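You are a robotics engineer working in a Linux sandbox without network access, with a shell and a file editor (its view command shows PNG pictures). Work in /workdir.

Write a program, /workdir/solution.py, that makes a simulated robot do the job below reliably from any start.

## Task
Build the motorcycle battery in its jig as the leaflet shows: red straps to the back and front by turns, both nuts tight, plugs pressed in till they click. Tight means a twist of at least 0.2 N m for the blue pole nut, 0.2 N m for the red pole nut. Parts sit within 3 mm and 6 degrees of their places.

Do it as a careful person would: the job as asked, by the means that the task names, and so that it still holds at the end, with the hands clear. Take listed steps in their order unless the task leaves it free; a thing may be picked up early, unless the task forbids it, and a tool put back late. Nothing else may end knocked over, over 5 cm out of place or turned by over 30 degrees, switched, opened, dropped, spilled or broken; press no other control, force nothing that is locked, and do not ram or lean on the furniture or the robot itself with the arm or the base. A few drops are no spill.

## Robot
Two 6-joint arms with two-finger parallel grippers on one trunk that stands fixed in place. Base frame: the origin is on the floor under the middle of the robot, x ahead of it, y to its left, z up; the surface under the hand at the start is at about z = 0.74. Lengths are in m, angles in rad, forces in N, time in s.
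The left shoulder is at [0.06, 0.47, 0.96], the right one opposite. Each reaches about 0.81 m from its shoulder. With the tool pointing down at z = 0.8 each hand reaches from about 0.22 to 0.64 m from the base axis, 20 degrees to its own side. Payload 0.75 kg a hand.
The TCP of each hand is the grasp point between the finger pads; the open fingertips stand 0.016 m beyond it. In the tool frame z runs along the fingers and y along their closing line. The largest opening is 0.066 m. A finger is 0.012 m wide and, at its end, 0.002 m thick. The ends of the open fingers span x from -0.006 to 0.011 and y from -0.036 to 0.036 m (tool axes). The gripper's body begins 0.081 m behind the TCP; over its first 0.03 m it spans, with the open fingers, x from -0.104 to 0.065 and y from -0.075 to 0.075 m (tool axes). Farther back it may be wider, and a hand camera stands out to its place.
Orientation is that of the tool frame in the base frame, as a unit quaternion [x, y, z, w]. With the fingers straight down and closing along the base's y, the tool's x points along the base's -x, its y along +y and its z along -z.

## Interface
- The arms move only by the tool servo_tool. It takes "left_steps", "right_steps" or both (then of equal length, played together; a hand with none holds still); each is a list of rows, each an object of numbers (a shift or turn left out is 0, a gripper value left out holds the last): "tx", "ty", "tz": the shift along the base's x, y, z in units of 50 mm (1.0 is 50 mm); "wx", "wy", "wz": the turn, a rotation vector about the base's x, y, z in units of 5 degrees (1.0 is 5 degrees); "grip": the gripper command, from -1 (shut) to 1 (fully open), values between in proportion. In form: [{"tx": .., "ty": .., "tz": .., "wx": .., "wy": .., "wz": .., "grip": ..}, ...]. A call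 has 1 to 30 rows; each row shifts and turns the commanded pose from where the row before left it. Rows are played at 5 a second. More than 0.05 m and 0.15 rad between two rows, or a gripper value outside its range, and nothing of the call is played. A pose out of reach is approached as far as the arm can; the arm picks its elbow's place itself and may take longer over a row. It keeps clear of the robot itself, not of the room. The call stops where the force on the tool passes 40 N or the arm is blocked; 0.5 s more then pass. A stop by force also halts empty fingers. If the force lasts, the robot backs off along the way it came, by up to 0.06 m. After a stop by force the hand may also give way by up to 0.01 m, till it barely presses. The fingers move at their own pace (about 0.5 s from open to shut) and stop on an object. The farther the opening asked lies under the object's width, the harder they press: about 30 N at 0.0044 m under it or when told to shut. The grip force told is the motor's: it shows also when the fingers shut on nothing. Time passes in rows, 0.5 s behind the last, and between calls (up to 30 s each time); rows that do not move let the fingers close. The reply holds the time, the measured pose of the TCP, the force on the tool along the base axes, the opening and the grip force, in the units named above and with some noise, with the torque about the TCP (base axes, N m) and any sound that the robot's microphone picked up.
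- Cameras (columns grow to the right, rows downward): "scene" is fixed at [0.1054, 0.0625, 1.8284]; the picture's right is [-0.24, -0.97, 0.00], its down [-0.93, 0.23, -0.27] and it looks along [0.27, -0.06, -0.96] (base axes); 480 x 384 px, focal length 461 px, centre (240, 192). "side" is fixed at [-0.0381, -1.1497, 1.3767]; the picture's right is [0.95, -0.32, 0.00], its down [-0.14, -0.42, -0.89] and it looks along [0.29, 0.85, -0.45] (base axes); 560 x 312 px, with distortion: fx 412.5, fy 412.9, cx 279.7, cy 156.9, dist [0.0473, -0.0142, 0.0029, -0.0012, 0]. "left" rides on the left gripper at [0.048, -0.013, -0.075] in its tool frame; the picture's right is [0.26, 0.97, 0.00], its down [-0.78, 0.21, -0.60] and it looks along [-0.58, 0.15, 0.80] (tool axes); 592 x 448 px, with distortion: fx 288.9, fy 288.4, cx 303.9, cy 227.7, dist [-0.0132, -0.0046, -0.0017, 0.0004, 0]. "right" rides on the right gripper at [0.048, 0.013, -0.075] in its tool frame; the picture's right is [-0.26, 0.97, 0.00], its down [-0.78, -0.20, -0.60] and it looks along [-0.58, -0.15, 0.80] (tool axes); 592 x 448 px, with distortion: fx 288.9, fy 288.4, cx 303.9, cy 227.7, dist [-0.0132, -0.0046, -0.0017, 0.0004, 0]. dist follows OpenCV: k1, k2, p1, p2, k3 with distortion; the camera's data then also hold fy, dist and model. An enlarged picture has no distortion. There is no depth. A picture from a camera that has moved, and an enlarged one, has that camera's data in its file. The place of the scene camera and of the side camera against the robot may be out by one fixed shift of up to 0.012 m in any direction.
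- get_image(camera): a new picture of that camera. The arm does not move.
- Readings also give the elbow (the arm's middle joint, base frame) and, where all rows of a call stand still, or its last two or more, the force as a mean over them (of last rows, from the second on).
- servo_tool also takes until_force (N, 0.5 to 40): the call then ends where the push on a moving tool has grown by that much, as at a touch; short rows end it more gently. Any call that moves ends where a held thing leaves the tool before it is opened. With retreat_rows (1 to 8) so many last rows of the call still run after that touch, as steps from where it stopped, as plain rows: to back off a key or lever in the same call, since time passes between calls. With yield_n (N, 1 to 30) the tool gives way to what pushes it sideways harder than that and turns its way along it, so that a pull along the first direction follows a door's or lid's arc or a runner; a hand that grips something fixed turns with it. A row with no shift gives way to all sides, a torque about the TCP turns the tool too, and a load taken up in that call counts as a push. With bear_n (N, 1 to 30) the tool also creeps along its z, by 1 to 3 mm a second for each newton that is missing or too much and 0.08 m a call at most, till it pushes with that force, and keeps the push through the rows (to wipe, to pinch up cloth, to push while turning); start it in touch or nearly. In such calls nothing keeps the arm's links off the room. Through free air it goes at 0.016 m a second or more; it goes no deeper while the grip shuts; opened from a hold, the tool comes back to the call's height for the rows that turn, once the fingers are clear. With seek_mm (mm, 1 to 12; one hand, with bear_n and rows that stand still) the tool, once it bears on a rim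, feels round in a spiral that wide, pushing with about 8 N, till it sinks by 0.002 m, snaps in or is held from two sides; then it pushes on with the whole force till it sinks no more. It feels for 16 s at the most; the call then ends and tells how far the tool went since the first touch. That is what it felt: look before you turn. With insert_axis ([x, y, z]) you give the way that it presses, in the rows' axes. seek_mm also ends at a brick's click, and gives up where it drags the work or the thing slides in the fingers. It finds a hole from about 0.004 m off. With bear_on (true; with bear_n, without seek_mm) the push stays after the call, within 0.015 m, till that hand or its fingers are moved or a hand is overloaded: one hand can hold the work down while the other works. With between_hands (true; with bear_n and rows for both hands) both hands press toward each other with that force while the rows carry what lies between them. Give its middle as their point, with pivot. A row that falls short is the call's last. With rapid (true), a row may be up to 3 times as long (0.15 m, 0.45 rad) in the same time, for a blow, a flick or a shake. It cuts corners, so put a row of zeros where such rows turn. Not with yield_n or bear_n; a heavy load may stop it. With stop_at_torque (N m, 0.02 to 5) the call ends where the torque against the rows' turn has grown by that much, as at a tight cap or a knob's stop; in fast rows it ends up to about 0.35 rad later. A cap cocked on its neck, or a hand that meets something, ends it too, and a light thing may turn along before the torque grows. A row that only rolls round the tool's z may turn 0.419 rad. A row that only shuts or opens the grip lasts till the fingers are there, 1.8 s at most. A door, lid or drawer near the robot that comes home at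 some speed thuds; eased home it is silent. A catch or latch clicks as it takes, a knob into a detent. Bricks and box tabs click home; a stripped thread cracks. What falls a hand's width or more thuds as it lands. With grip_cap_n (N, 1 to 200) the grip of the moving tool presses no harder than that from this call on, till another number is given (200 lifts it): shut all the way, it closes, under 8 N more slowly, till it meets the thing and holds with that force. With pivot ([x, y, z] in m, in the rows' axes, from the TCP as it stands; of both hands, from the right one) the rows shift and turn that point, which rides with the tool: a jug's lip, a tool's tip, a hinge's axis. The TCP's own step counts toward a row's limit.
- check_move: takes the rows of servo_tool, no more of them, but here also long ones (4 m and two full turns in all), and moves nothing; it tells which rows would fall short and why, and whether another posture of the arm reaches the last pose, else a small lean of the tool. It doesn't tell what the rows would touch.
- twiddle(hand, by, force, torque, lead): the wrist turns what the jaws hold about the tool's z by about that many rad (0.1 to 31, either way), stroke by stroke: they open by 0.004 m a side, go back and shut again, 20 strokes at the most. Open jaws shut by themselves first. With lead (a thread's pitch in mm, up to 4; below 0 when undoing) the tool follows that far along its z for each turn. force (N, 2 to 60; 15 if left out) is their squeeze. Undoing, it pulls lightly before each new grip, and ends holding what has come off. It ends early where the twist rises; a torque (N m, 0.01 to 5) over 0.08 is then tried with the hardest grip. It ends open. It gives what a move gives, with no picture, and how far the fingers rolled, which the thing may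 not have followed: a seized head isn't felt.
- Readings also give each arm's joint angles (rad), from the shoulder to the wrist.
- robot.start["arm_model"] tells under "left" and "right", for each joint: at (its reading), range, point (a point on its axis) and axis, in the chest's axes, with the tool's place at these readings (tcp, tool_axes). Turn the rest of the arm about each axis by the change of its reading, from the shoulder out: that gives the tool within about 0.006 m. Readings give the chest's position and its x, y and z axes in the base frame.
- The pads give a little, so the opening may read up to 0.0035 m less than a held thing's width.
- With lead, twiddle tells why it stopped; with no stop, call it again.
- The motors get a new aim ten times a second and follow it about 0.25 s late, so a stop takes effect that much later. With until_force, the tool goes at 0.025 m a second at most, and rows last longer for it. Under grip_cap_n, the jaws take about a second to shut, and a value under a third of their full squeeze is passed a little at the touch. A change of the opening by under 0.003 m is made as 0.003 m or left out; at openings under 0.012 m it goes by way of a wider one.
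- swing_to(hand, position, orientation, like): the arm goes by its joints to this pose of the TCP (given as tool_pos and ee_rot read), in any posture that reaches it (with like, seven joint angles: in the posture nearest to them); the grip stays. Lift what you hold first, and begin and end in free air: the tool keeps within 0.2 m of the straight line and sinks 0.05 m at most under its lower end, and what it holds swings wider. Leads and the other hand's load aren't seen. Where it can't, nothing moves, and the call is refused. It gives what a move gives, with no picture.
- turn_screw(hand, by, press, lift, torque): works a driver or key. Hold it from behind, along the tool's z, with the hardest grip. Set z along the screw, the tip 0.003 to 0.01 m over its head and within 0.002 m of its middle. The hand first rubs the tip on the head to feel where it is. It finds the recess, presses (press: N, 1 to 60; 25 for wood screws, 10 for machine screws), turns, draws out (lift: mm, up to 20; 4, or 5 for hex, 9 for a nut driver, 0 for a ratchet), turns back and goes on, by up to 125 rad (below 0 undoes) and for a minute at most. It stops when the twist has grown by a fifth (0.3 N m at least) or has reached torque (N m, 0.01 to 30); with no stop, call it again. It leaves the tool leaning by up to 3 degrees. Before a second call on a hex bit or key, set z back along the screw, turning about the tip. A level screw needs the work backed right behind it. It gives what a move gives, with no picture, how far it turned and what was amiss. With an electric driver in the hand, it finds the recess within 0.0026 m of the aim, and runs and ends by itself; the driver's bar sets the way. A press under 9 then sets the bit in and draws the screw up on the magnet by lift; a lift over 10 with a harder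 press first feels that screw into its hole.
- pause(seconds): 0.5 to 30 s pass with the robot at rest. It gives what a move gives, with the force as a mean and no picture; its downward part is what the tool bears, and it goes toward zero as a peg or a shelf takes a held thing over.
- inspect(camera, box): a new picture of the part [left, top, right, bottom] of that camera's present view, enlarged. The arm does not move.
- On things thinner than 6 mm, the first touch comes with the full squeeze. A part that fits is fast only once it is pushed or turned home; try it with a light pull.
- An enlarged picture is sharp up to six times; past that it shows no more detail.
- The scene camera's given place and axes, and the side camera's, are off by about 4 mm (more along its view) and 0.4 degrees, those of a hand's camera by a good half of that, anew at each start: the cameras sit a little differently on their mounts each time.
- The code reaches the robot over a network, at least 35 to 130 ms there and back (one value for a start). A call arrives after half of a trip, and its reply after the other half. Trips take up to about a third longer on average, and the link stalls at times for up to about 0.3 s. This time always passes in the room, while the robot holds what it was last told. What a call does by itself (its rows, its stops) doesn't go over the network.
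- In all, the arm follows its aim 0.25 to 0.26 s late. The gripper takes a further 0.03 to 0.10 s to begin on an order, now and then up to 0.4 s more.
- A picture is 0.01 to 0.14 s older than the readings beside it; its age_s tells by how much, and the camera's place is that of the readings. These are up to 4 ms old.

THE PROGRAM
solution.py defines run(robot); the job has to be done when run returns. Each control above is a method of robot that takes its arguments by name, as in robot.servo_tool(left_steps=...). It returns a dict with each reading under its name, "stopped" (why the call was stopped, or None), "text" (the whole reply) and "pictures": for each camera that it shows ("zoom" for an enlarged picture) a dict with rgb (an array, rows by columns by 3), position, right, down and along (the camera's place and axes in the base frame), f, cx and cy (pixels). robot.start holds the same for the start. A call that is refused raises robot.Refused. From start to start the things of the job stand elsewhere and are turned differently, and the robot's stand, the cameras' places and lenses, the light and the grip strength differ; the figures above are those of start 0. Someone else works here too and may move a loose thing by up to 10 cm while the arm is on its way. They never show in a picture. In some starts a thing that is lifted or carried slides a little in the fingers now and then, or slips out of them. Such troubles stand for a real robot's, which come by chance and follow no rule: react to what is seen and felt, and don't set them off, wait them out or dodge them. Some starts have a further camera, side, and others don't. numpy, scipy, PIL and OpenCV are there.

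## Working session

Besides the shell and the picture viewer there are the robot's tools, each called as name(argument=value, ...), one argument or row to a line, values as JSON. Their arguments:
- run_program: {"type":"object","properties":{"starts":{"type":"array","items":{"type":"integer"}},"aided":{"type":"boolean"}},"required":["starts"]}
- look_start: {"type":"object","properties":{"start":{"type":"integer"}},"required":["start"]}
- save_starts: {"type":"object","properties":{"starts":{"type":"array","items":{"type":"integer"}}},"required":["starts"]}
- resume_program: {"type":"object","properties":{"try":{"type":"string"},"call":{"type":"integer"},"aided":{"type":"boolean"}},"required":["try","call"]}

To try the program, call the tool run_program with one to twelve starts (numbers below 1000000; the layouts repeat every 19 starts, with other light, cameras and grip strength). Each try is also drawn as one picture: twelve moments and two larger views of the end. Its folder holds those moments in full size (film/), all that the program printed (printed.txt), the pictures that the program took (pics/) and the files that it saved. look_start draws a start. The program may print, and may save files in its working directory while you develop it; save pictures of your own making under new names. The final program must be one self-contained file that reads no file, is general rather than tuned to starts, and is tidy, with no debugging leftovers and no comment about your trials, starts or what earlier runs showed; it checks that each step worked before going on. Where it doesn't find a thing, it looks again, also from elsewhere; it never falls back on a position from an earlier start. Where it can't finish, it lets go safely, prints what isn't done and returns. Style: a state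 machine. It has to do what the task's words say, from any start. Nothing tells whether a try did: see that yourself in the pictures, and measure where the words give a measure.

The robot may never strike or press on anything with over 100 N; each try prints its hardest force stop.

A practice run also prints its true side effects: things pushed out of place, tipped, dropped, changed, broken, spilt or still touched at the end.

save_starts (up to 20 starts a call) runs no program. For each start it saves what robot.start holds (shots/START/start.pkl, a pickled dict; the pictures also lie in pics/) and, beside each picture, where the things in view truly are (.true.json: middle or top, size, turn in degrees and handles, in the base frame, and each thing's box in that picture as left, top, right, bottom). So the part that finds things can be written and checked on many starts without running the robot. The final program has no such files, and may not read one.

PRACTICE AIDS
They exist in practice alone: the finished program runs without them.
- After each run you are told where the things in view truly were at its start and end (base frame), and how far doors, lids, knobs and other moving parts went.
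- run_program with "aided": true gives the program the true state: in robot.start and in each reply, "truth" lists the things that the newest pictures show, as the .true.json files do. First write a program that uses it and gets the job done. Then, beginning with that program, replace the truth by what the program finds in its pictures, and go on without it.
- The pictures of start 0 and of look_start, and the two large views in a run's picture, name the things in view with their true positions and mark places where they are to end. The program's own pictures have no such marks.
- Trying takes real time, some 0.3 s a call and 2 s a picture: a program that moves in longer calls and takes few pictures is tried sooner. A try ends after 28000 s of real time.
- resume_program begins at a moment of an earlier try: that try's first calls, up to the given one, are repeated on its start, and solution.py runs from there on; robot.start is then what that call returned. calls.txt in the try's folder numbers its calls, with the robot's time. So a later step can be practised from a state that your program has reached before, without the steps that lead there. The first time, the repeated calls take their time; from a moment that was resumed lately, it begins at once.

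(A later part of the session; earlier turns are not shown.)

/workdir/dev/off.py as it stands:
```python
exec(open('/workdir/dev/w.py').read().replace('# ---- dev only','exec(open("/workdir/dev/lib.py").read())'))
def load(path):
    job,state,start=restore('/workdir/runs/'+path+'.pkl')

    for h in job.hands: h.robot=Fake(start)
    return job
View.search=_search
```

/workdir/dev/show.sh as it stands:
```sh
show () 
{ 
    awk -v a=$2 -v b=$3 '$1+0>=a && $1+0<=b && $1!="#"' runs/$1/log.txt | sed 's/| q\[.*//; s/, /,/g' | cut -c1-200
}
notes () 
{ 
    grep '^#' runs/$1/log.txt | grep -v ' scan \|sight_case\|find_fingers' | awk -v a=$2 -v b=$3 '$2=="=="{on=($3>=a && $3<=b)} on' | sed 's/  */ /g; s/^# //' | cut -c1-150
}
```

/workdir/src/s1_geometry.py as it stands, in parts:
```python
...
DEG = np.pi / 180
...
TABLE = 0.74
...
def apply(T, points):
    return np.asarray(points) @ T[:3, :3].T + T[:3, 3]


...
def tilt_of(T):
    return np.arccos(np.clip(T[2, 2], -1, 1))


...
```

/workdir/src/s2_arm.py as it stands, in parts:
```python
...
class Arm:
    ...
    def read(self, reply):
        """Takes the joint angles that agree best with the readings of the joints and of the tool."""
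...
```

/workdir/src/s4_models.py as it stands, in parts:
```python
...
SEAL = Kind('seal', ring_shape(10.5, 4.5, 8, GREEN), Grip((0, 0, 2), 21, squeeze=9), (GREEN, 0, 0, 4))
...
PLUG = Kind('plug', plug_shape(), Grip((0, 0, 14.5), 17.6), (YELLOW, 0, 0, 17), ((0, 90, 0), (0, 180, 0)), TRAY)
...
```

run_program(
  starts=[21,22,23,25,27,29,34,36],
  aided=true,
)

```text
start 21: the program ran to its end; ended at 1886 s after 940 calls; force stops 0; side effects: none; picture: runs/032_start21/film.png
truly, at the start (base frame, m): minus end group middle [0.39, 0.352, 0.816], turned -90.0 degrees; small plate group middle [0.39, 0.46, 0.8], turned -90.0 degrees; small plate group middle [0.39, 0.28, 0.8], turned -90.0 degrees; small plate group middle [0.39, 0.388, 0.8], turned -90.0 degrees; small plate group middle [0.39, 0.316, 0.8], turned -90.0 degrees; plus end group middle [0.39, 0.424, 0.816], turned 90.0 degrees; small battery cover middle [0.497, -0.121, 0.758], turned 79.0 degrees; post seal middle [0.261, 0.068, 0.744], turned -98.0 degrees; terminal bush middle [0.282, 0.151, 0.744], turned 107.0 degrees; post seal middle [0.546, 0.062, 0.744], turned 155.0 degrees; terminal bush middle [0.282, -0.011, 0.744], turned 77.0 degrees; blue pole nut middle [0.372, -0.127, 0.747], turned -94.0 degrees; red pole nut middle [0.255, -0.061, 0.747], turned -69.0 degrees; filler plug middle [0.294, -0.263, 0.759], turned -90.0 degrees; filler plug middle [0.33, -0.263, 0.759], turned -90.0 degrees; filler plug middle [0.366, -0.263, 0.759], turned -90.0 degrees
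truly, at the end (base frame, m): minus end group middle [0.411, 0.148, 0.823], turned -91.0 degrees; small plate group middle [0.411, 0.125, 0.806], turned 90.0 degrees; small plate group middle [0.41, 0.103, 0.806], turned -90.0 degrees; small plate group middle [0.41, 0.08, 0.806], turned 90.0 degrees; small plate group middle [0.411, 0.055, 0.806], turned -90.0 degrees; plus end group middle [0.411, 0.033, 0.823], turned 89.0 degrees; small battery cover middle [0.411, 0.09, 0.86], turned -90.0 degrees; post seal middle [0.392, 0.148, 0.87], turned -24.0 degrees; terminal bush middle [0.392, 0.148, 0.878], turned 110.0 degrees; post seal middle [0.392, 0.033, 0.87], turned 155.0 degrees; terminal bush middle [0.392, 0.033, 0.878], turned 68.0 degrees; blue pole nut middle [0.392, 0.148, 0.89], turned -128.0 degrees; red pole nut middle [0.392, 0.033, 0.89], turned -33.0 degrees; filler plug middle [0.432, 0.056, 0.879], turned -109.0 degrees; filler plug middle [0.432, 0.148, 0.879], turned 164.0 degrees; filler plug middle [0.432, 0.033, 0.879], turned 29.0 degrees
The battery is built.
{'FIND_FIXTURES': 1, 'CALIBRATE': 1, 'SURVEY': 8, 'CHOOSE': 31, 'PICK': 29, 'FIT': 20, 'CHECK': 19, 'LOST': 4, 'SET_DOWN': 5, 'TIGHTEN': 2, 'FINISH': 1} 2175 s

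start 22: the program ran to its end; ended at 1878 s after 1012 calls; force stops 0; side effects: none; picture: runs/032_start22/film.png
truly, at the start (base frame, m): minus end group middle [0.44, 0.302, 0.816], turned -90.0 degrees; small plate group middle [0.44, 0.41, 0.8], turned -90.0 degrees; small plate group middle [0.44, 0.23, 0.8], turned -90.0 degrees; small plate group middle [0.44, 0.338, 0.8], turned -90.0 degrees; small plate group middle [0.44, 0.266, 0.8], turned -90.0 degrees; plus end group middle [0.44, 0.374, 0.816], turned 90.0 degrees; small battery cover middle [0.331, -0.038, 0.758], turned 67.0 degrees; post seal middle [0.47, -0.105, 0.744], turned 80.0 degrees; terminal bush middle [0.369, -0.448, 0.744], turned -120.0 degrees; post seal middle [0.565, 0.091, 0.744], turned 84.0 degrees; terminal bush middle [0.517, -0.203, 0.744], turned -9.0 degrees; blue pole nut middle [0.427, -0.217, 0.747], turned -124.0 degrees; red pole nut middle [0.507, -0.244, 0.747], turned -98.0 degrees; filler plug middle [0.344, -0.313, 0.759], turned -90.0 degrees; filler plug middle [0.38, -0.313, 0.759], turned -90.0 degrees; filler plug middle [0.416, -0.313, 0.759], turned -90.0 degrees
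truly, at the end (base frame, m): minus end group middle [0.461, 0.097, 0.823], turned -91.0 degrees; small plate group middle [0.461, 0.074, 0.806], turned 90.0 degrees; small plate group middle [0.46, 0.052, 0.806], turned -90.0 degrees; small plate group middle [0.46, 0.006, 0.806], turned -89.0 degrees; small plate group middle [0.46, 0.029, 0.806], turned 91.0 degrees; plus end group middle [0.461, -0.018, 0.823], turned 89.0 degrees; small battery cover middle [0.461, 0.04, 0.86], turned -90.0 degrees; post seal middle [0.442, -0.018, 0.87], turned 50.0 degrees; terminal bush middle [0.442, -0.018, 0.878], turned -154.0 degrees; post seal middle [0.443, 0.097, 0.87], turned 171.0 degrees; terminal bush middle [0.443, 0.097, 0.878], turned 87.0 degrees; blue pole nut middle [0.442, 0.098, 0.89], turned 5.0 degrees; red pole nut middle [0.442, -0.017, 0.89], turned -126.0 degrees; filler plug middle [0.482, 0.005, 0.879], turned 30.0 degrees; filler plug middle [0.482, 0.074, 0.879], turned 45.0 degrees; filler plug middle [0.482, -0.018, 0.879], turned 15.0 degrees
The battery is built.
{'FIND_FIXTURES': 1, 'CALIBRATE': 1, 'SURVEY': 11, 'CHOOSE': 33, 'PICK': 31, 'FIT': 21, 'CHECK': 19, 'LOST': 8, 'SET_DOWN': 4, 'TIGHTEN': 2, 'FINISH': 1} 2143 s

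start 23: the program ran to its end; ended at 1893 s after 1008 calls; force stops 0; side effects: none; picture: runs/032_start23/film.png
truly, at the start (base frame, m): minus end group middle [0.44, 0.452, 0.816], turned -90.0 degrees; small plate group middle [0.44, 0.56, 0.8], turned -90.0 degrees; small plate group middle [0.44, 0.38, 0.8], turned -90.0 degrees; small plate group middle [0.44, 0.488, 0.8], turned -90.0 degrees; small plate group middle [0.44, 0.416, 0.8], turned -90.0 degrees; plus end group middle [0.44, 0.524, 0.816], turned 90.0 degrees; small battery cover middle [0.533, -0.018, 0.758], turned -38.0 degrees; post seal middle [0.564, 0.119, 0.744], turned 154.0 degrees; terminal bush middle [0.421, 0.001, 0.744], turned -146.0 degrees; post seal middle [0.342, 0.134, 0.744], turned -109.0 degrees; terminal bush middle [0.569, 0.173, 0.744], turned -99.0 degrees; blue pole nut middle [0.306, -0.043, 0.747], turned -84.0 degrees; red pole nut middle [0.353, 0.004, 0.747], turned -122.0 degrees; filler plug middle [0.344, -0.163, 0.759], turned -90.0 degrees; filler plug middle [0.38, -0.163, 0.759], turned -90.0 degrees; filler plug middle [0.416, -0.163, 0.759], turned -90.0 degrees
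truly, at the end (base frame, m): minus end group middle [0.46, 0.247, 0.823], turned -91.0 degrees; small plate group middle [0.461, 0.178, 0.806], turned 90.0 degrees; small plate group middle [0.459, 0.201, 0.806], turned -91.0 degrees; small plate group middle [0.461, 0.224, 0.806], turned 90.0 degrees; small plate group middle [0.459, 0.156, 0.806], turned -90.0 degrees; plus end group middle [0.459, 0.132, 0.823], turned 89.0 degrees; small battery cover middle [0.46, 0.19, 0.86], turned -90.0 degrees; post seal middle [0.44, 0.132, 0.87], turned -88.0 degrees; terminal bush middle [0.441, 0.247, 0.878], turned -65.0 degrees; post seal middle [0.441, 0.247, 0.87], turned 153.0 degrees; terminal bush middle [0.44, 0.132, 0.878], turned 70.0 degrees; blue pole nut middle [0.441, 0.247, 0.89], turned -156.0 degrees; red pole nut middle [0.44, 0.132, 0.89], turned -99.0 degrees; filler plug middle [0.481, 0.132, 0.879], turned -103.0 degrees; filler plug middle [0.481, 0.155, 0.879], turned -144.0 degrees; filler plug middle [0.481, 0.224, 0.879], turned -74.0 degrees
The battery is built.
{'FIND_FIXTURES': 1, 'CALIBRATE': 1, 'SURVEY': 9, 'CHOOSE': 31, 'PICK': 30, 'FIT': 24, 'CHECK': 20, 'LOST': 8, 'TIGHTEN': 2, 'SET_DOWN': 3, 'FINISH': 1} 2112 s

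start 25: the program ran to its end; ended at 2139 s after 1034 calls; force stops 0; side effects: none; picture: runs/032_start25/film.png
truly, at the start (base frame, m): minus end group middle [0.39, 0.352, 0.816], turned -90.0 degrees; small plate group middle [0.39, 0.46, 0.8], turned -90.0 degrees; small plate group middle [0.39, 0.28, 0.8], turned -90.0 degrees; small plate group middle [0.39, 0.388, 0.8], turned -90.0 degrees; small plate group middle [0.39, 0.316, 0.8], turned -90.0 degrees; plus end group middle [0.39, 0.424, 0.816], turned 90.0 degrees; small battery cover middle [0.477, -0.177, 0.758], turned 100.0 degrees; post seal middle [0.223, -0.279, 0.744], turned 173.0 degrees; terminal bush middle [0.228, -0.122, 0.744], turned 140.0 degrees; post seal middle [0.397, -0.06, 0.744], turned 34.0 degrees; terminal bush middle [0.443, -0.286, 0.744], turned -51.0 degrees; blue pole nut middle [0.274, -0.066, 0.747], turned -120.0 degrees; red pole nut middle [0.271, -0.14, 0.747], turned -71.0 degrees; filler plug middle [0.294, -0.263, 0.759], turned -90.0 degrees; filler plug middle [0.33, -0.263, 0.759], turned -90.0 degrees; filler plug middle [0.366, -0.263, 0.759], turned -90.0 degrees
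truly, at the end (base frame, m): minus end group middle [0.411, 0.148, 0.823], turned -91.0 degrees; small plate group middle [0.412, 0.125, 0.806], turned 90.0 degrees; small plate group middle [0.411, 0.102, 0.806], turned -90.0 degrees; small plate group middle [0.41, 0.056, 0.806], turned -90.0 degrees; small plate group middle [0.41, 0.079, 0.806], turned 91.0 degrees; plus end group middle [0.41, 0.033, 0.823], turned 89.0 degrees; small battery cover middle [0.411, 0.09, 0.86], turned -90.0 degrees; post seal middle [0.391, 0.033, 0.87], turned 48.0 degrees; terminal bush middle [0.392, 0.148, 0.878], turned 96.0 degrees; post seal middle [0.392, 0.148, 0.87], turned 36.0 degrees; terminal bush middle [0.391, 0.033, 0.878], turned 133.0 degrees; blue pole nut middle [0.392, 0.148, 0.89], turned 143.0 degrees; red pole nut middle [0.391, 0.033, 0.89], turned -11.0 degrees; filler plug middle [0.432, 0.056, 0.879], turned 74.0 degrees; filler plug middle [0.432, 0.033, 0.879], turned -15.0 degrees; filler plug middle [0.432, 0.102, 0.879], turned -43.0 degrees
The battery is built.
{'FIND_FIXTURES': 1, 'CALIBRATE': 1, 'SURVEY': 11, 'CHOOSE': 32, 'PICK': 30, 'FIT': 25, 'CHECK': 19, 'LOST': 8, 'TIGHTEN': 2, 'SET_DOWN': 1, 'FINISH': 1} 2648 s

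start 27: the program ran to its end; ended at 2667 s after 1428 calls; force stops 0; side effects: none; picture: runs/032_start27/film.png
truly, at the start (base frame, m): minus end group middle [0.54, 0.402, 0.816], turned -90.0 degrees; small plate group middle [0.54, 0.51, 0.8], turned -90.0 degrees; small plate group middle [0.54, 0.33, 0.8], turned -90.0 degrees; small plate group middle [0.54, 0.438, 0.8], turned -90.0 degrees; small plate group middle [0.54, 0.366, 0.8], turned -90.0 degrees; plus end group middle [0.54, 0.474, 0.816], turned 90.0 degrees; small battery cover middle [0.674, -0.129, 0.758], turned 59.0 degrees; post seal middle [0.46, 0.131, 0.744], turned 81.0 degrees; terminal bush middle [0.585, -0.299, 0.744], turned -150.0 degrees; post seal middle [0.461, -0.02, 0.744], turned -92.0 degrees; terminal bush middle [0.656, 0.198, 0.744], turned -22.0 degrees; blue pole nut middle [0.465, -0.076, 0.747], turned -82.0 degrees; red pole nut middle [0.394, -0.116, 0.747], turned -107.0 degrees; filler plug middle [0.444, -0.213, 0.759], turned -90.0 degrees; filler plug middle [0.48, -0.213, 0.759], turned -90.0 degrees; filler plug middle [0.516, -0.213, 0.759], turned -90.0 degrees
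truly, at the end (base frame, m): minus end group middle [0.548, 0.259, 0.754], turned -90.0 degrees; small plate group middle [0.561, 0.129, 0.806], turned 91.0 degrees; small plate group middle [0.559, 0.152, 0.806], turned -89.0 degrees; small plate group middle [0.559, 0.175, 0.806], turned 91.0 degrees; small plate group middle [0.56, 0.105, 0.806], turned -89.0 degrees; plus end group middle [0.561, 0.083, 0.823], turned 90.0 degrees; small battery cover middle [0.559, 0.14, 0.86], turned -89.0 degrees; post seal middle [0.538, 0.196, 0.87], turned -13.0 degrees; terminal bush middle [0.542, 0.083, 0.878], turned -144.0 degrees; post seal middle [0.542, 0.083, 0.87], turned -143.0 degrees; terminal bush middle [0.547, 0.21, 0.874], turned -57.0 degrees; blue pole nut middle [0.537, 0.196, 0.881], turned -28.0 degrees; red pole nut middle [0.542, 0.082, 0.89], turned -127.0 degrees; filler plug middle [0.581, 0.129, 0.879], turned 166.0 degrees; filler plug middle [0.581, 0.106, 0.879], turned -74.0 degrees; filler plug middle [0.581, 0.083, 0.879], turned 106.0 degrees
SKIP
SKIP
The battery is built.
{'FIND_FIXTURES': 1, 'CALIBRATE': 1, 'SURVEY': 14, 'CHOOSE': 54, 'PICK': 40, 'FIT': 20, 'LOST': 8, 'SET_DOWN': 16, 'CHECK': 18, 'TIGHTEN': 10, 'FINISH': 1} 2752 s

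start 29: the program ran to its end; ended at 2079 s after 1072 calls; force stops 0; side effects: none; picture: runs/032_start29/film.png
truly, at the start (base frame, m): minus end group middle [0.39, 0.402, 0.816], turned -90.0 degrees; small plate group middle [0.39, 0.51, 0.8], turned -90.0 degrees; small plate group middle [0.39, 0.33, 0.8], turned -90.0 degrees; small plate group middle [0.39, 0.438, 0.8], turned -90.0 degrees; small plate group middle [0.39, 0.366, 0.8], turned -90.0 degrees; plus end group middle [0.39, 0.474, 0.816], turned 90.0 degrees; small battery cover middle [0.585, -0.268, 0.758], turned -49.0 degrees; post seal middle [0.248, 0.259, 0.744], turned -14.0 degrees; terminal bush middle [0.229, -0.215, 0.744], turned -43.0 degrees; post seal middle [0.504, 0.247, 0.744], turned 99.0 degrees; terminal bush middle [0.28, -0.048, 0.744], turned 108.0 degrees; blue pole nut middle [0.238, -0.064, 0.747], turned -82.0 degrees; red pole nut middle [0.471, -0.053, 0.747], turned 66.0 degrees; filler plug middle [0.294, -0.213, 0.759], turned -90.0 degrees; filler plug middle [0.33, -0.213, 0.759], turned -90.0 degrees; filler plug middle [0.366, -0.213, 0.759], turned -90.0 degrees
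truly, at the end (base frame, m): minus end group middle [0.41, 0.197, 0.823], turned -91.0 degrees; small plate group middle [0.41, 0.129, 0.806], turned 90.0 degrees; small plate group middle [0.411, 0.151, 0.806], turned -90.0 degrees; small plate group middle [0.41, 0.175, 0.806], turned 90.0 degrees; small plate group middle [0.41, 0.105, 0.806], turned -90.0 degrees; plus end group middle [0.41, 0.082, 0.822], turned 88.0 degrees; small battery cover middle [0.41, 0.139, 0.86], turned -91.0 degrees; post seal middle [0.391, 0.197, 0.87], turned 20.0 degrees; terminal bush middle [0.39, 0.083, 0.87], turned -170.0 degrees; post seal middle [0.504, 0.247, 0.744], turned 99.0 degrees; terminal bush middle [0.391, 0.197, 0.878], turned 99.0 degrees; blue pole nut middle [0.391, 0.198, 0.89], turned -152.0 degrees; red pole nut middle [0.391, 0.083, 0.89], turned 122.0 degrees; filler plug middle [0.432, 0.173, 0.879], turned -75.0 degrees; filler plug middle [0.431, 0.104, 0.879], turned 12.0 degrees; filler plug middle [0.431, 0.081, 0.879], turned 74.0 degrees
SKIP
The battery is built.
{'FIND_FIXTURES': 1, 'CALIBRATE': 1, 'SURVEY': 16, 'CHOOSE': 40, 'PICK': 35, 'LOST': 11, 'FIT': 22, 'CHECK': 18, 'SET_DOWN': 5, 'TIGHTEN': 2, 'FINISH': 1} 2237 s

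start 34: the program crashed; ended at 668 s after 300 calls; force stops 0; side effects: none; picture: runs/032_start34/film.png
truly, at the start (base frame, m): minus end group middle [0.39, 0.202, 0.816], turned -90.0 degrees; small plate group middle [0.39, 0.31, 0.8], turned -90.0 degrees; small plate group middle [0.39, 0.13, 0.8], turned -90.0 degrees; small plate group middle [0.39, 0.238, 0.8], turned -90.0 degrees; small plate group middle [0.39, 0.166, 0.8], turned -90.0 degrees; plus end group middle [0.39, 0.274, 0.816], turned 90.0 degrees; small battery cover middle [0.473, -0.251, 0.758], turned 52.0 degrees; post seal middle [0.227, -0.182, 0.744], turned 164.0 degrees; terminal bush middle [0.676, -0.345, 0.744], turned 126.0 degrees; post seal middle [0.611, -0.371, 0.744], turned 140.0 degrees; terminal bush middle [0.286, -0.198, 0.744], turned -169.0 degrees; blue pole nut middle [0.362, -0.22, 0.747], turned -62.0 degrees; red pole nut middle [0.297, -0.289, 0.747], turned -64.0 degrees; filler plug middle [0.294, -0.413, 0.759], turned -90.0 degrees; filler plug middle [0.33, -0.413, 0.759], turned -90.0 degrees; filler plug middle [0.366, -0.413, 0.759], turned -90.0 degrees
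truly, at the end (base frame, m): minus end group middle [0.298, 0.001, 0.749], turned -81.0 degrees; small plate group middle [0.41, -0.026, 0.806], turned 90.0 degrees; small plate group middle [0.409, -0.047, 0.806], turned -90.0 degrees; small plate group middle [0.41, -0.094, 0.806], turned -90.0 degrees; small plate group middle [0.37, 0.072, 0.764], turned -81.0 degrees; plus end group middle [0.39, 0.274, 0.816], turned 90.0 degrees; small battery cover middle [0.473, -0.251, 0.758], turned 52.0 degrees; post seal middle [0.227, -0.182, 0.744], turned 164.0 degrees; terminal bush middle [0.676, -0.345, 0.744], turned 126.0 degrees; post seal middle [0.611, -0.371, 0.744], turned 140.0 degrees; terminal bush middle [0.286, -0.198, 0.744], turned -169.0 degrees; blue pole nut middle [0.362, -0.22, 0.747], turned -62.0 degrees; red pole nut middle [0.297, -0.289, 0.747], turned -64.0 degrees; filler plug middle [0.294, -0.413, 0.759], turned -90.0 degrees; filler plug middle [0.33, -0.413, 0.759], turned -90.0 degrees; filler plug middle [0.366, -0.413, 0.759], turned -90.0 degrees
SKIP
{'FIND_FIXTURES': 1, 'CALIBRATE': 1, 'SURVEY': 7, 'CHOOSE': 10, 'PICK': 6, 'FIT': 5, 'LOST': 2, 'CHECK': 3} 1019 s
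Traceback (most recent call last):
  File "solution.py", line 2209, in run
    try: state=getattr(job,state.name.lower())()
               ~~~~~~~~~~~~~~~~~~~~~~~~~~~~~~~^^
  File "solution.py", line 1901, in survey
    hand, tool = next(poses)
                 ~~~~^^^^^^^
StopIteration

start 36: the program ran to its end; ended at 2193 s after 1101 calls; force stops 0; side effects: none; picture: runs/032_start36/film.png
truly, at the start (base frame, m): minus end group middle [0.44, 0.402, 0.816], turned -90.0 degrees; small plate group middle [0.44, 0.51, 0.8], turned -90.0 degrees; small plate group middle [0.44, 0.33, 0.8], turned -90.0 degrees; small plate group middle [0.44, 0.438, 0.8], turned -90.0 degrees; small plate group middle [0.44, 0.366, 0.8], turned -90.0 degrees; plus end group middle [0.44, 0.474, 0.816], turned 90.0 degrees; small battery cover middle [0.533, -0.164, 0.758], turned 75.0 degrees; post seal middle [0.365, -0.118, 0.744], turned -14.0 degrees; terminal bush middle [0.446, -0.056, 0.744], turned 171.0 degrees; post seal middle [0.298, -0.152, 0.744], turned 116.0 degrees; terminal bush middle [0.576, 0.071, 0.744], turned 1.0 degrees; blue pole nut middle [0.38, -0.065, 0.747], turned -97.0 degrees; red pole nut middle [0.428, -0.153, 0.747], turned -87.0 degrees; filler plug middle [0.344, -0.213, 0.759], turned -90.0 degrees; filler plug middle [0.38, -0.213, 0.759], turned -90.0 degrees; filler plug middle [0.416, -0.213, 0.759], turned -90.0 degrees
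truly, at the end (base frame, m): minus end group middle [0.46, 0.198, 0.822], turned -92.0 degrees; small plate group middle [0.461, 0.174, 0.806], turned 90.0 degrees; small plate group middle [0.46, 0.128, 0.806], turned 90.0 degrees; small plate group middle [0.46, 0.105, 0.806], turned -90.0 degrees; small plate group middle [0.46, 0.152, 0.806], turned -90.0 degrees; plus end group middle [0.46, 0.082, 0.823], turned 89.0 degrees; small battery cover middle [0.461, 0.14, 0.86], turned -90.0 degrees; post seal middle [0.441, 0.082, 0.87], turned -89.0 degrees; terminal bush middle [0.441, 0.198, 0.87], turned 123.0 degrees; post seal middle [0.396, -0.001, 0.75], turned -110.0 degrees; terminal bush middle [0.441, 0.082, 0.878], turned 91.0 degrees; blue pole nut middle [0.441, 0.198, 0.89], turned 176.0 degrees; red pole nut middle [0.441, 0.083, 0.89], turned 172.0 degrees; filler plug middle [0.482, 0.128, 0.879], turned 17.0 degrees; filler plug middle [0.482, 0.082, 0.879], turned 77.0 degrees; filler plug middle [0.482, 0.105, 0.879], turned -135.0 degrees
The battery is built.
{'FIND_FIXTURES': 1, 'CALIBRATE': 1, 'SURVEY': 11, 'CHOOSE': 37, 'PICK': 35, 'FIT': 22, 'CHECK': 19, 'LOST': 8, 'SET_DOWN': 9, 'TIGHTEN': 2, 'FINISH': 1} 2348 s
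```

```bash
cd /workdir; python3 dev/sum.py 032 | cut -c1-330
```

```text
032_start21
  188 plate group in cell 2: > D slip (-158,309,33 t90) >210:0
  362 seal on the minus post: NOWAY >380:0
  408 seal on the plus post: > gone >422:0
  724 plug in cell 5: > D slip (-73,-133,9 t90) >754:0
  797 plug in cell 3: > D slip (-73,-133,9 t90) >815:0
  864 plug in cell 1: > gone >877:90r D slip (-106,4,9 t90) >895:89r >914:90
032_start22
  182 plate group in cell 5: > D slip (-155,236,33 t90) >204:0
  308 plus end group in cell 6: > D slip (-115,371,9 t90) >331:89
  420 seal on the plus post: NOWAY >425:0
  593 red nut on the plus post: > gone >600:0
  734 plug in cell 6: > D slip (-43,-347,19 t0) >751:0
  773 plug in cell 5: > D slip (-151,-190,9 t90) >795:0
  816 plug in cell 4: > D slip (-151,-190,9 t90) >833:0
  859 plug in cell 3: > D slip (-151,-190,9 t90) >876:0
  902 plug in cell 2: > D slip (-158,-189,9 t90) >921:90
  946 plug in cell 1: > D slip (24,-50,139 t0) >968:89r >985:90
032_start23
  147 plate group in cell 3: > slip (-17,194,60 t0) >164:0
  263 plus end group in cell 6: > D slip (-107,313,70 t0) >286:0
  309 cover: > D slip (-121,-145,18 t0) >328:0
  431 bush on the plus post: > rehold >436:0
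  558 red nut on the plus post: > D slipseat (-107,-77,12 t90) notseat >584:90
  729 plug in cell 6: > D slip (-82,-59,9 t90) >759:90
  783 plug in cell 5: > D slip (-78,-349,19 t0) >805:0
  828 plug in cell 4: > D slip (-49,-314,14 t160) >850:0
  900 plug in cell 2: > D slip (-111,-229,9 t90) >919:89r >937:90
032_start25
  257 plate group in cell 2: > this is another group, or it stands the other way round >262:0
  286 plate group in cell 4: NOSIGHT >321:0
  370 cover: > gone >378:0 slip (66,-307,18 t0) >397:0
  423 seal on the minus post: > D slip (-4,-153,4 t0) >442:0
  516 bush on the plus post: > D slip (27,-317,8 t90) >535:89
  559 blue nut on the minus post: > D slip (-126,-157,7 t0) >581:0
  780 plug in cell 6: > D slip (-109,-181,9 t90) >803:0
  849 plug in cell 4: > D slip (-109,-181,9 t90) >868:0
  891 plug in cell 3: > D slip (-113,-171,9 t90) >908:90
  935 plug in cell 2: > D slip (31,-35,139 t0) >954:0
032_start27
  0 minus end group in cell 1: > D slip (-9,103,14 t90) >155:0r gone >162:0r >185:0r NOWAY NOWAY NOWAY ***SKIP***
  406 seal on the minus post: > D slip (-96,-25,4 t0) >425:0
  567 blue nut on the minus post: > >587:0 the nut is not tight the nut is not tight the nut is not tight the nut is not tight the nut is not tight the nut is not tight the nut is not tight the nut is not tight the nut is not tight ***SKIP***
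  828 red nut on the plus post: > D slip (-129,-194,7 t0) >852:0
  1026 plug in cell 6: > D slip (-41,-279,12 t180) >1052:179r >1069:90
  1099 plug in cell 5: > D slip (-63,-237,9 t90) >1127:89
  1151 plug in cell 4: > D slip (-113,-369,19 t0) >1171:179r >1190:90 gone >1198:89r >1222:90
  1299 plug in cell 2: > D slip (25,-75,139 t0) >1322:179r >1341:90
  1366 plug in cell 1: > D slip (25,-75,139 t0) >1384:0r >1404:0
032_start29
  0 minus end group in cell 1: > D slip (-97,266,70 t0) >141:0
  203 plate group in cell 2: > D slip (-24,302,60 t0) >220:0 slip (149,228,9 t90) >237:90 MISS >250:89
  300 plus end group in cell 6: > D slip (-24,338,76 t0) >320:0
  341 cover: > >364:0 slip (-133,-84,18 t0) >382:0
  429 seal on the plus post: NOWAY NOWAY NOWAY ***SKIP***
  440 bush on the minus post: > D slip (-100,12,4 t0) >460:0
  486 bush on the plus post: > D slip (-116,-250,4 t0) >509:0
  537 blue nut on the minus post: > gone >557:0
  675 red nut on the plus post: > MISS >690:0
  791 plug in cell 6: > D slip (-47,-349,19 t0) >809:0
  857 plug in cell 4: > D slip (-65,-193,9 t90) >883:0
  942 plug in cell 2: > D slip (-94,-215,12 t180) >964:179r >984:90
  1010 plug in cell 1: > D slip (18,-54,139 t0) >1029:179r >1048:90
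032_start34
  0 minus end group in cell 1: > D slip (-96,66,9 t90) NOWAY NOWAY NOWAY ***SKIP***
  226 plate group in cell 2: > D slip (-34,130,24 t90) >246:0
  271 plate group in cell 4: > gone
032_start36
  147 plate group in cell 3: > D slip (-168,187,33 t90) >166:0
  188 plate group in cell 5: > D slip (-168,187,33 t90) >207:0
  230 plate group in cell 2: > D slip (-168,187,33 t90) >248:0
  360 cover: > D slip (-66,-180,18 t0) >381:0
  433 seal on the plus post: > slip (-64,-144,10 t90) >450:2
  536 blue nut on the minus post: > D slip (-77,-205,7 t0) >558:0
  764 plug in cell 6: > D slip (-4,-281,9 t90) >784:0
  904 plug in cell 3: > D slip (22,-60,139 t0) >928:179r >948:90
  975 plug in cell 2: > >993:90 gone >1001:89r >1022:90
  1047 plug in cell 1: NOWAY >1054:0r >1072:0
```

```bash
cd /workdir; . dev/show.sh; grep '^#' runs/032_start36/log.txt | awk '$2=="=="{on=($3>=433 && $3<=460)} on' | sed 's/  */ /g; s/^# //' | cut -c1-130; cat > /tmp/a.py <<'E'
exec(open('/workdir/dev/off.py').read())
for ck,kind in (('032_start29/ck0429',SEAL),('032_start21/ck0362',SEAL),('032_start22/ck0420',SEAL),('032_start36/ck1047',PLUG)):
    job=load(ck)
    for p in job.table.parts:
        if p.kind is kind and not p.fitted: print(ck,np.round((p.pose-job.table.case)[:3,3]*1000,1),'tilt %.1f'%(tilt_of(p.pose)/DEG),'low %.1f'%((apply(p.pose,kind.cloud)[:,2].min()-TABLE)*1000))
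E
python3 /tmp/a.py; ls runs/032_start29/ck04*
```

```text
== 433 CHOOSE seal on the plus post 1113s cpu 219 329MB
move left lean 29 cost 2.0 True tilt 0 [ 0.297 -0.1503 0.7395] [0.4408 0.0857 0.8648]
== 433 PICK seal on the plus post 1115s cpu 220 329MB
190 pick seal 0.96 66 [ 0.7 2.8 -0.6 0.1 0. -0. ] true [0.298, -0.152, 0.744] tilt 0 off [-0. 4. -1.]
191 pick seal 0.96 66 [ 0.7 2.8 -0.6 0.3 -0. -0. ] true [0.298, -0.152, 0.744] tilt 0 off [-0. 4. -1.]
reach_down True [ 0.2 -1.3 0.6]
== 444 FIT seal on the plus post 1126s cpu 220 329MB
raised Lost()
== 445 LOST seal on the plus post 1129s cpu 220 329MB
SETBACK the part slipped from the fingers
lost f192 [-0.064 -0.144 0.01 ] tilt 90
== 448 SURVEY seal on the plus post 1131s cpu 220 329MB
193 scan seal 0.72 25 [ 6.5 7.4 -8.1 -11.8 -11.3 0.5] true [0.439, 0.199, 0.87] tilt 0 off [-0. 1. 0.]
missing {}
== 450 CHOOSE seal on the plus post 1134s cpu 222 329MB
move left lean 10 cost 0.8 True tilt 2 [0.4384 0.1999 0.8662] [0.4408 0.0857 0.8648]
== 450 PICK seal on the plus post 1136s cpu 224 329MB
194 pick seal 0.81 37 [ 0.6 2.2 -0.4 0. -0.2 -0. ] true [0.439, 0.199, 0.87] tilt 0 off [ 0. 3. -0.]
195 pick seal 0.93 46 [ 1. 2.2 -0.8 1. -1.9 -0. ] true [0.439, 0.199, 0.87] tilt 0 off [ 0. 3. -1.]
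reach_down True [-0.3 -1.2 -1.9]
== 460 FIT seal on the plus post 1146s cpu 224 329MB
196 inspect_hold seal 0.83 34 [ 1. 0.7 -0.7 0.2 -0.5 -0. ] true [0.44, 0.081, 0.928] tilt 1 off [ 1. 4. -1.]
197 register cover 0.76 45 [-1. 0.1 0.6 -0.1 0.2 -0.2] true [0.459, 0.14, 0.86] tilt 0 off [-0. 3. -1.]
198 post_shift 0.90 31 [0.6 0.9 0. 0. 0. 0. ] 
tap [-0.1 0.1 13.7] aim [0. 0.] entry 26.5
push_home -0.2 False
runs/032_start29/ck0406.pkl
runs/032_start29/ck0419.pkl
runs/032_start29/ck0429.pkl
runs/032_start29/ck0434.pkl
runs/032_start29/ck0437.pkl
runs/032_start29/ck0440.pkl
runs/032_start29/ck0452.pkl
runs/032_start29/ck0457.pkl
runs/032_start29/ck0460.pkl
runs/032_start29/ck0471.pkl
runs/032_start29/ck0486.pkl
runs/032_start29/ck0498.pkl
```

```bash
cd /workdir; cat > /tmp/a.py <<'E'
exec(open('/workdir/dev/off.py').read())
def before(run,n): return run+'/'+os.path.basename([f for f in sorted(glob.glob(f'/workdir/runs/{run}/ck*.pkl')) if int(f[-8:-4])<n][-1])[:-4]
for run,n,kind in (('032_start29',429,SEAL),('032_start21',362,SEAL),('032_start22',420,SEAL),('032_start36',1047,PLUG)):
    job=load(before(run,n))
    for p in job.table.parts:
        if p.kind is kind and not p.fitted: print(run,np.round((p.pose-job.table.case)[:3,3]*1000,1),'tilt %.1f'%(tilt_of(p.pose)/DEG),'low %.1f'%((apply(p.pose,kind.cloud)[:,2].min()-TABLE)*1000))
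E
python3 /tmp/a.py; n(){ grep '^#' runs/$1/log.txt | awk -v a=$2 -v b=$3 '$2=="=="{on=($3>=a && $3<=b)} on' | sed 's/  */ /g; s/^# //; s/[0-9]*s cpu.*//' | cut -c1-130; }; n 032_start29 429 439 | grep -v ==; n 032_start27 130 215 | grep -v 'register\|inspect\|reach_d'; n 032_start34 130 150 | grep -v ==
```

```text
032_start29 [ 95.7 108.3  -4.5] tilt 3.0 low -5.3
032_start29 [-161.2  120.    -1. ] tilt 0.1 low -1.2
032_start21 [137.1 -28.7  -6. ] tilt 0.7 low -6.1
032_start21 [-150.3  -21.    -4.7] tilt 1.1 low -4.9
032_start22 [   8.5 -143.7   -5.6] tilt 0.3 low -5.9
032_start22 [104.   50.2  -1.3] tilt 0.1 low -1.5
032_start36 [ -45.  -391.7   34.8] tilt 179.6 low 10.6
032_start36 [ 71.6 147.5   8.2] tilt 90.3 low -0.9
SETBACK no way to move the part
168 scan seal 0.65 35 [ 1.3 -3.1 -4.8 -11.1 -9.8 0.2] true [0.504, 0.247, 0.744] tilt 0 off [ 4. -8. -2.]
169 scan seal 0.63 33 [ -0.1 -1.4 -4. -10.9 -9.7 0.3] true [0.504, 0.247, 0.744] tilt 0 off [ 4. -7. -1.]
170 scan seal 0.70 40 [-0.1 -0.3 -0.3 0. 0. 0. ] true [0.504, 0.247, 0.744] tilt 0 off [ 4. -7. -0.]
171 scan seal 0.88 58 [ 0.9 -3.2 -5.1 -1.3 -0.7 -0. ] true [0.504, 0.247, 0.744] tilt 0 off [ 5. -9. -5.]
missing {}
SETBACK no way to move the part
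172 scan seal 0.70 41 [ 2.1 -4. -4.8 -12.1 -10.6 0.3] true [0.504, 0.247, 0.744] tilt 0 off [ 5. -7. -2.]
173 scan seal 0.69 39 [ 0.6 -2.3 -4.2 -12.2 -10.9 0.3] true [0.504, 0.247, 0.744] tilt 0 off [ 5. -7. -1.]
174 scan seal 0.71 41 [ 0.5 -1. -0.4 0. 0. 0. ] true [0.504, 0.247, 0.744] tilt 0 off [ 5. -7. -0.]
175 scan seal 0.87 57 [ 1.6 -4.1 -4.7 -0.7 -0.8 -0. ] true [0.504, 0.247, 0.744] tilt 0 off [ 6. -10. -5.]
missing {}
SETBACK no way to move the part
176 scan seal 0.78 48 [-0.3 0.1 -0.4 -0.1 -0. -0. ] true [0.504, 0.247, 0.744] tilt 0 off [ 3. -6. -0.]
177 scan seal 0.90 60 [ 0.1 -0.4 -2.2 -1.9 -1.4 0. ] true [0.504, 0.247, 0.744] tilt 0 off [ 4. -6. -2.]
178 scan seal 0.65 34 [-0.1 0.2 0.4 -3.9 11. -1.6] true [0.504, 0.247, 0.744] tilt 0 off [ 3. -5. 3.]
179 scan seal 0.78 48 [ 2.3 -0.9 -5.4 -1.4 -18.1 0.6] true [0.504, 0.247, 0.744] tilt 0 off [ 3. -6. -2.]
missing {}
== 130 SURVEY minus end group in cell 1 
096 scan plate group 0.62 27 [-1.1 0.3 -0.1 -0. -0. -0.1] true [0.54, 0.33, 0.8] tilt 0 off [-13. -55. -51.]
097 scan plate group 0.69 34 [-1.1 -0. -0.3 -5.8 -0.5 -0.3] true [0.54, 0.33, 0.8] tilt 0 off [-13. -56. -51.]
098 scan plate group 0.50 9 [-1. 0.6 0. -0. -0.1 -0.1] true [0.54, 0.33, 0.8] tilt 0 off [-15. -18. -51.]
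099 scan plate group 0.54 11 [-1.1 0.8 0.4 -3.4 -0.6 -0.7] true [0.54, 0.33, 0.8] tilt 0 off [-15. -19. -50.]
missing {}
== 155 CHOOSE minus end group in cell 1 
move right lean 14 cost 0.4 False tilt 0 [ 0.4582 -0.0038 0.7394] [ 0.524 -0.12 0.74 ]
== 155 PICK minus end group in cell 1 
100 pick seal 0.00 -30 [0. 0. 0. 0. 0. 0.] true [0.52, -0.038, 0.744] tilt 0 off [-62. 34. -1.]
101 pick seal 0.00 -30 [ 0. 0. 0. -0. 0. 0.] true [0.52, -0.038, 0.744] tilt 0 off [-62. 34. -1.]
SETBACK the part is not where it was
== 160 SURVEY minus end group in cell 1 
102 scan seal 0.95 32 [ 0. -0.1 0. 0. -0.1 -0. ] true [0.52, -0.038, 0.744] tilt 0 off [-1. 15. 0.]
103 scan seal 0.97 32 [-0. -0.1 0.2 0.2 -0.7 -0. ] true [0.52, -0.038, 0.744] tilt 0 off [-1. 15. 0.]
104 scan seal 0.53 13 [ 0.1 0. -0. 0. 0. 0. ] true [0.52, -0.038, 0.744] tilt 0 off [-6. 15. 6.]
105 scan seal 0.54 13 [ 0.5 0. -0.3 0. 0.4 0. ] true [0.52, -0.038, 0.744] tilt 0 off [-6. 15. 5.]
106 scan seal 0.53 13 [ 0. -0. 0.1 0.2 -0. 0.2] true [0.52, -0.038, 0.744] tilt 0 off [-6. 15. 6.]
107 scan seal 0.53 13 [ 1.1 0. -1.1 -0.1 -0.5 -0.1] true [0.52, -0.038, 0.744] tilt 0 off [-5. 15. 4.]
108 scan seal 0.90 28 [ 2.6 0. -4. -4.4 6.2 -0. ] true [0.52, -0.038, 0.744] tilt 0 off [-3. 15. 2.]
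109 scan seal 0.51 9 [-0.1 0.3 0. 0.1 -0.1 -0. ] true [0.52, -0.038, 0.744] tilt 0 off [-6. 16. 5.]
110 scan seal 0.69 19 [ 1.4 0.3 -1.4 -6.3 -6.1 -0.1] true [0.52, -0.038, 0.744] tilt 0 off [-5. 15. 4.]
111 scan seal 0.51 11 [ 0.1 -0.2 -0. -0. 0. 1.8] true [0.52, -0.038, 0.744] tilt 0 off [-7. 15. 6.]
112 scan seal 0.54 12 [ 1.1 -0.1 -1.3 -0. -0.2 1.7] true [0.52, -0.038, 0.744] tilt 0 off [-6. 15. 5.]
missing {}
== 162 CHOOSE minus end group in cell 1 
move right lean 10 cost 0.2 False tilt 0 [ 0.4623 -0.0593 0.7399] [ 0.524 -0.108 0.74 ]
== 162 PICK minus end group in cell 1 
113 pick blue nut 0.96 68 [ 1.3 -2.1 0.3 0.1 -0. 0. ] true [0.465, -0.076, 0.747] tilt 0 off [-1. 15. 1.]
114 pick blue nut 0.96 69 [ 1.3 -2.1 0.3 0.2 0. 0. ] true [0.465, -0.076, 0.747] tilt 0 off [-1. 15. 1.]
== 177 SET_DOWN minus end group in cell 1 
== 185 CHOOSE minus end group in cell 1 
move right lean 20 cost 0.9 False tilt 0 [ 0.5189 -0.0227 0.74 ] [ 0.584 -0.216 0.74 ]
== 185 PICK minus end group in cell 1 
116 pick seal 0.96 65 [-0.1 0.6 -0.1 0. -0.1 -0. ] true [0.52, -0.038, 0.744] tilt 0 off [-1. 16. -0.]
117 pick seal 0.96 65 [-0.1 0.6 -0.2 0.2 -0.4 -0. ] true [0.52, -0.038, 0.744] tilt 0 off [-1. 16. -0.]
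== 196 SET_DOWN minus end group in cell 1 
== 204 CHOOSE minus end group in cell 1 
SETBACK no way to move the part
== 204 SURVEY minus end group in cell 1 
120 scan plate group 0.70 38 [-2.8 -0.2 3.9 -7.2 0. -0.3] true [0.54, 0.33, 0.8] tilt 0 off [-13. -55. -48.]
missing {}
== 212 CHOOSE minus end group in cell 1 
SETBACK no way to move the part
== 212 SURVEY minus end group in cell 1 
121 scan plate group 0.59 54 [-0. -0.4 5.5 -7. 1.3 -0.1] true [0.54, 0.33, 0.8] tilt 0 off [ -9. -56. -47.]
missing {}
== 215 CHOOSE minus end group in cell 1 
SETBACK no way to move the part
== 215 SURVEY minus end group in cell 1 
122 scan plate group 0.68 70 [-0.3 0.9 7.1 -8.6 1.4 -0.8] true [0.54, 0.33, 0.8] tilt 0 off [-10. -56. -46.]
missing {}
move left lean 20 cost 1.1 True tilt 0 [0.3822 0.2084 0.7466] [ 0.4037 -0.0006 0.7508]
107 pick minus end group 0.60 46 [ 1.8 -5.8 -0.8 0. 0. -1.3] true [0.39, 0.202, 0.816] tilt 0 off [-6. 1. 0.]
108 pick minus end group 0.60 47 [ 1.9 -5.4 -1.1 0.3 0. -1.4] true [0.39, 0.202, 0.816] tilt 0 off [-6. 1. 0.]
reach_down True [ 1.3 -1.1 -0.7]
```

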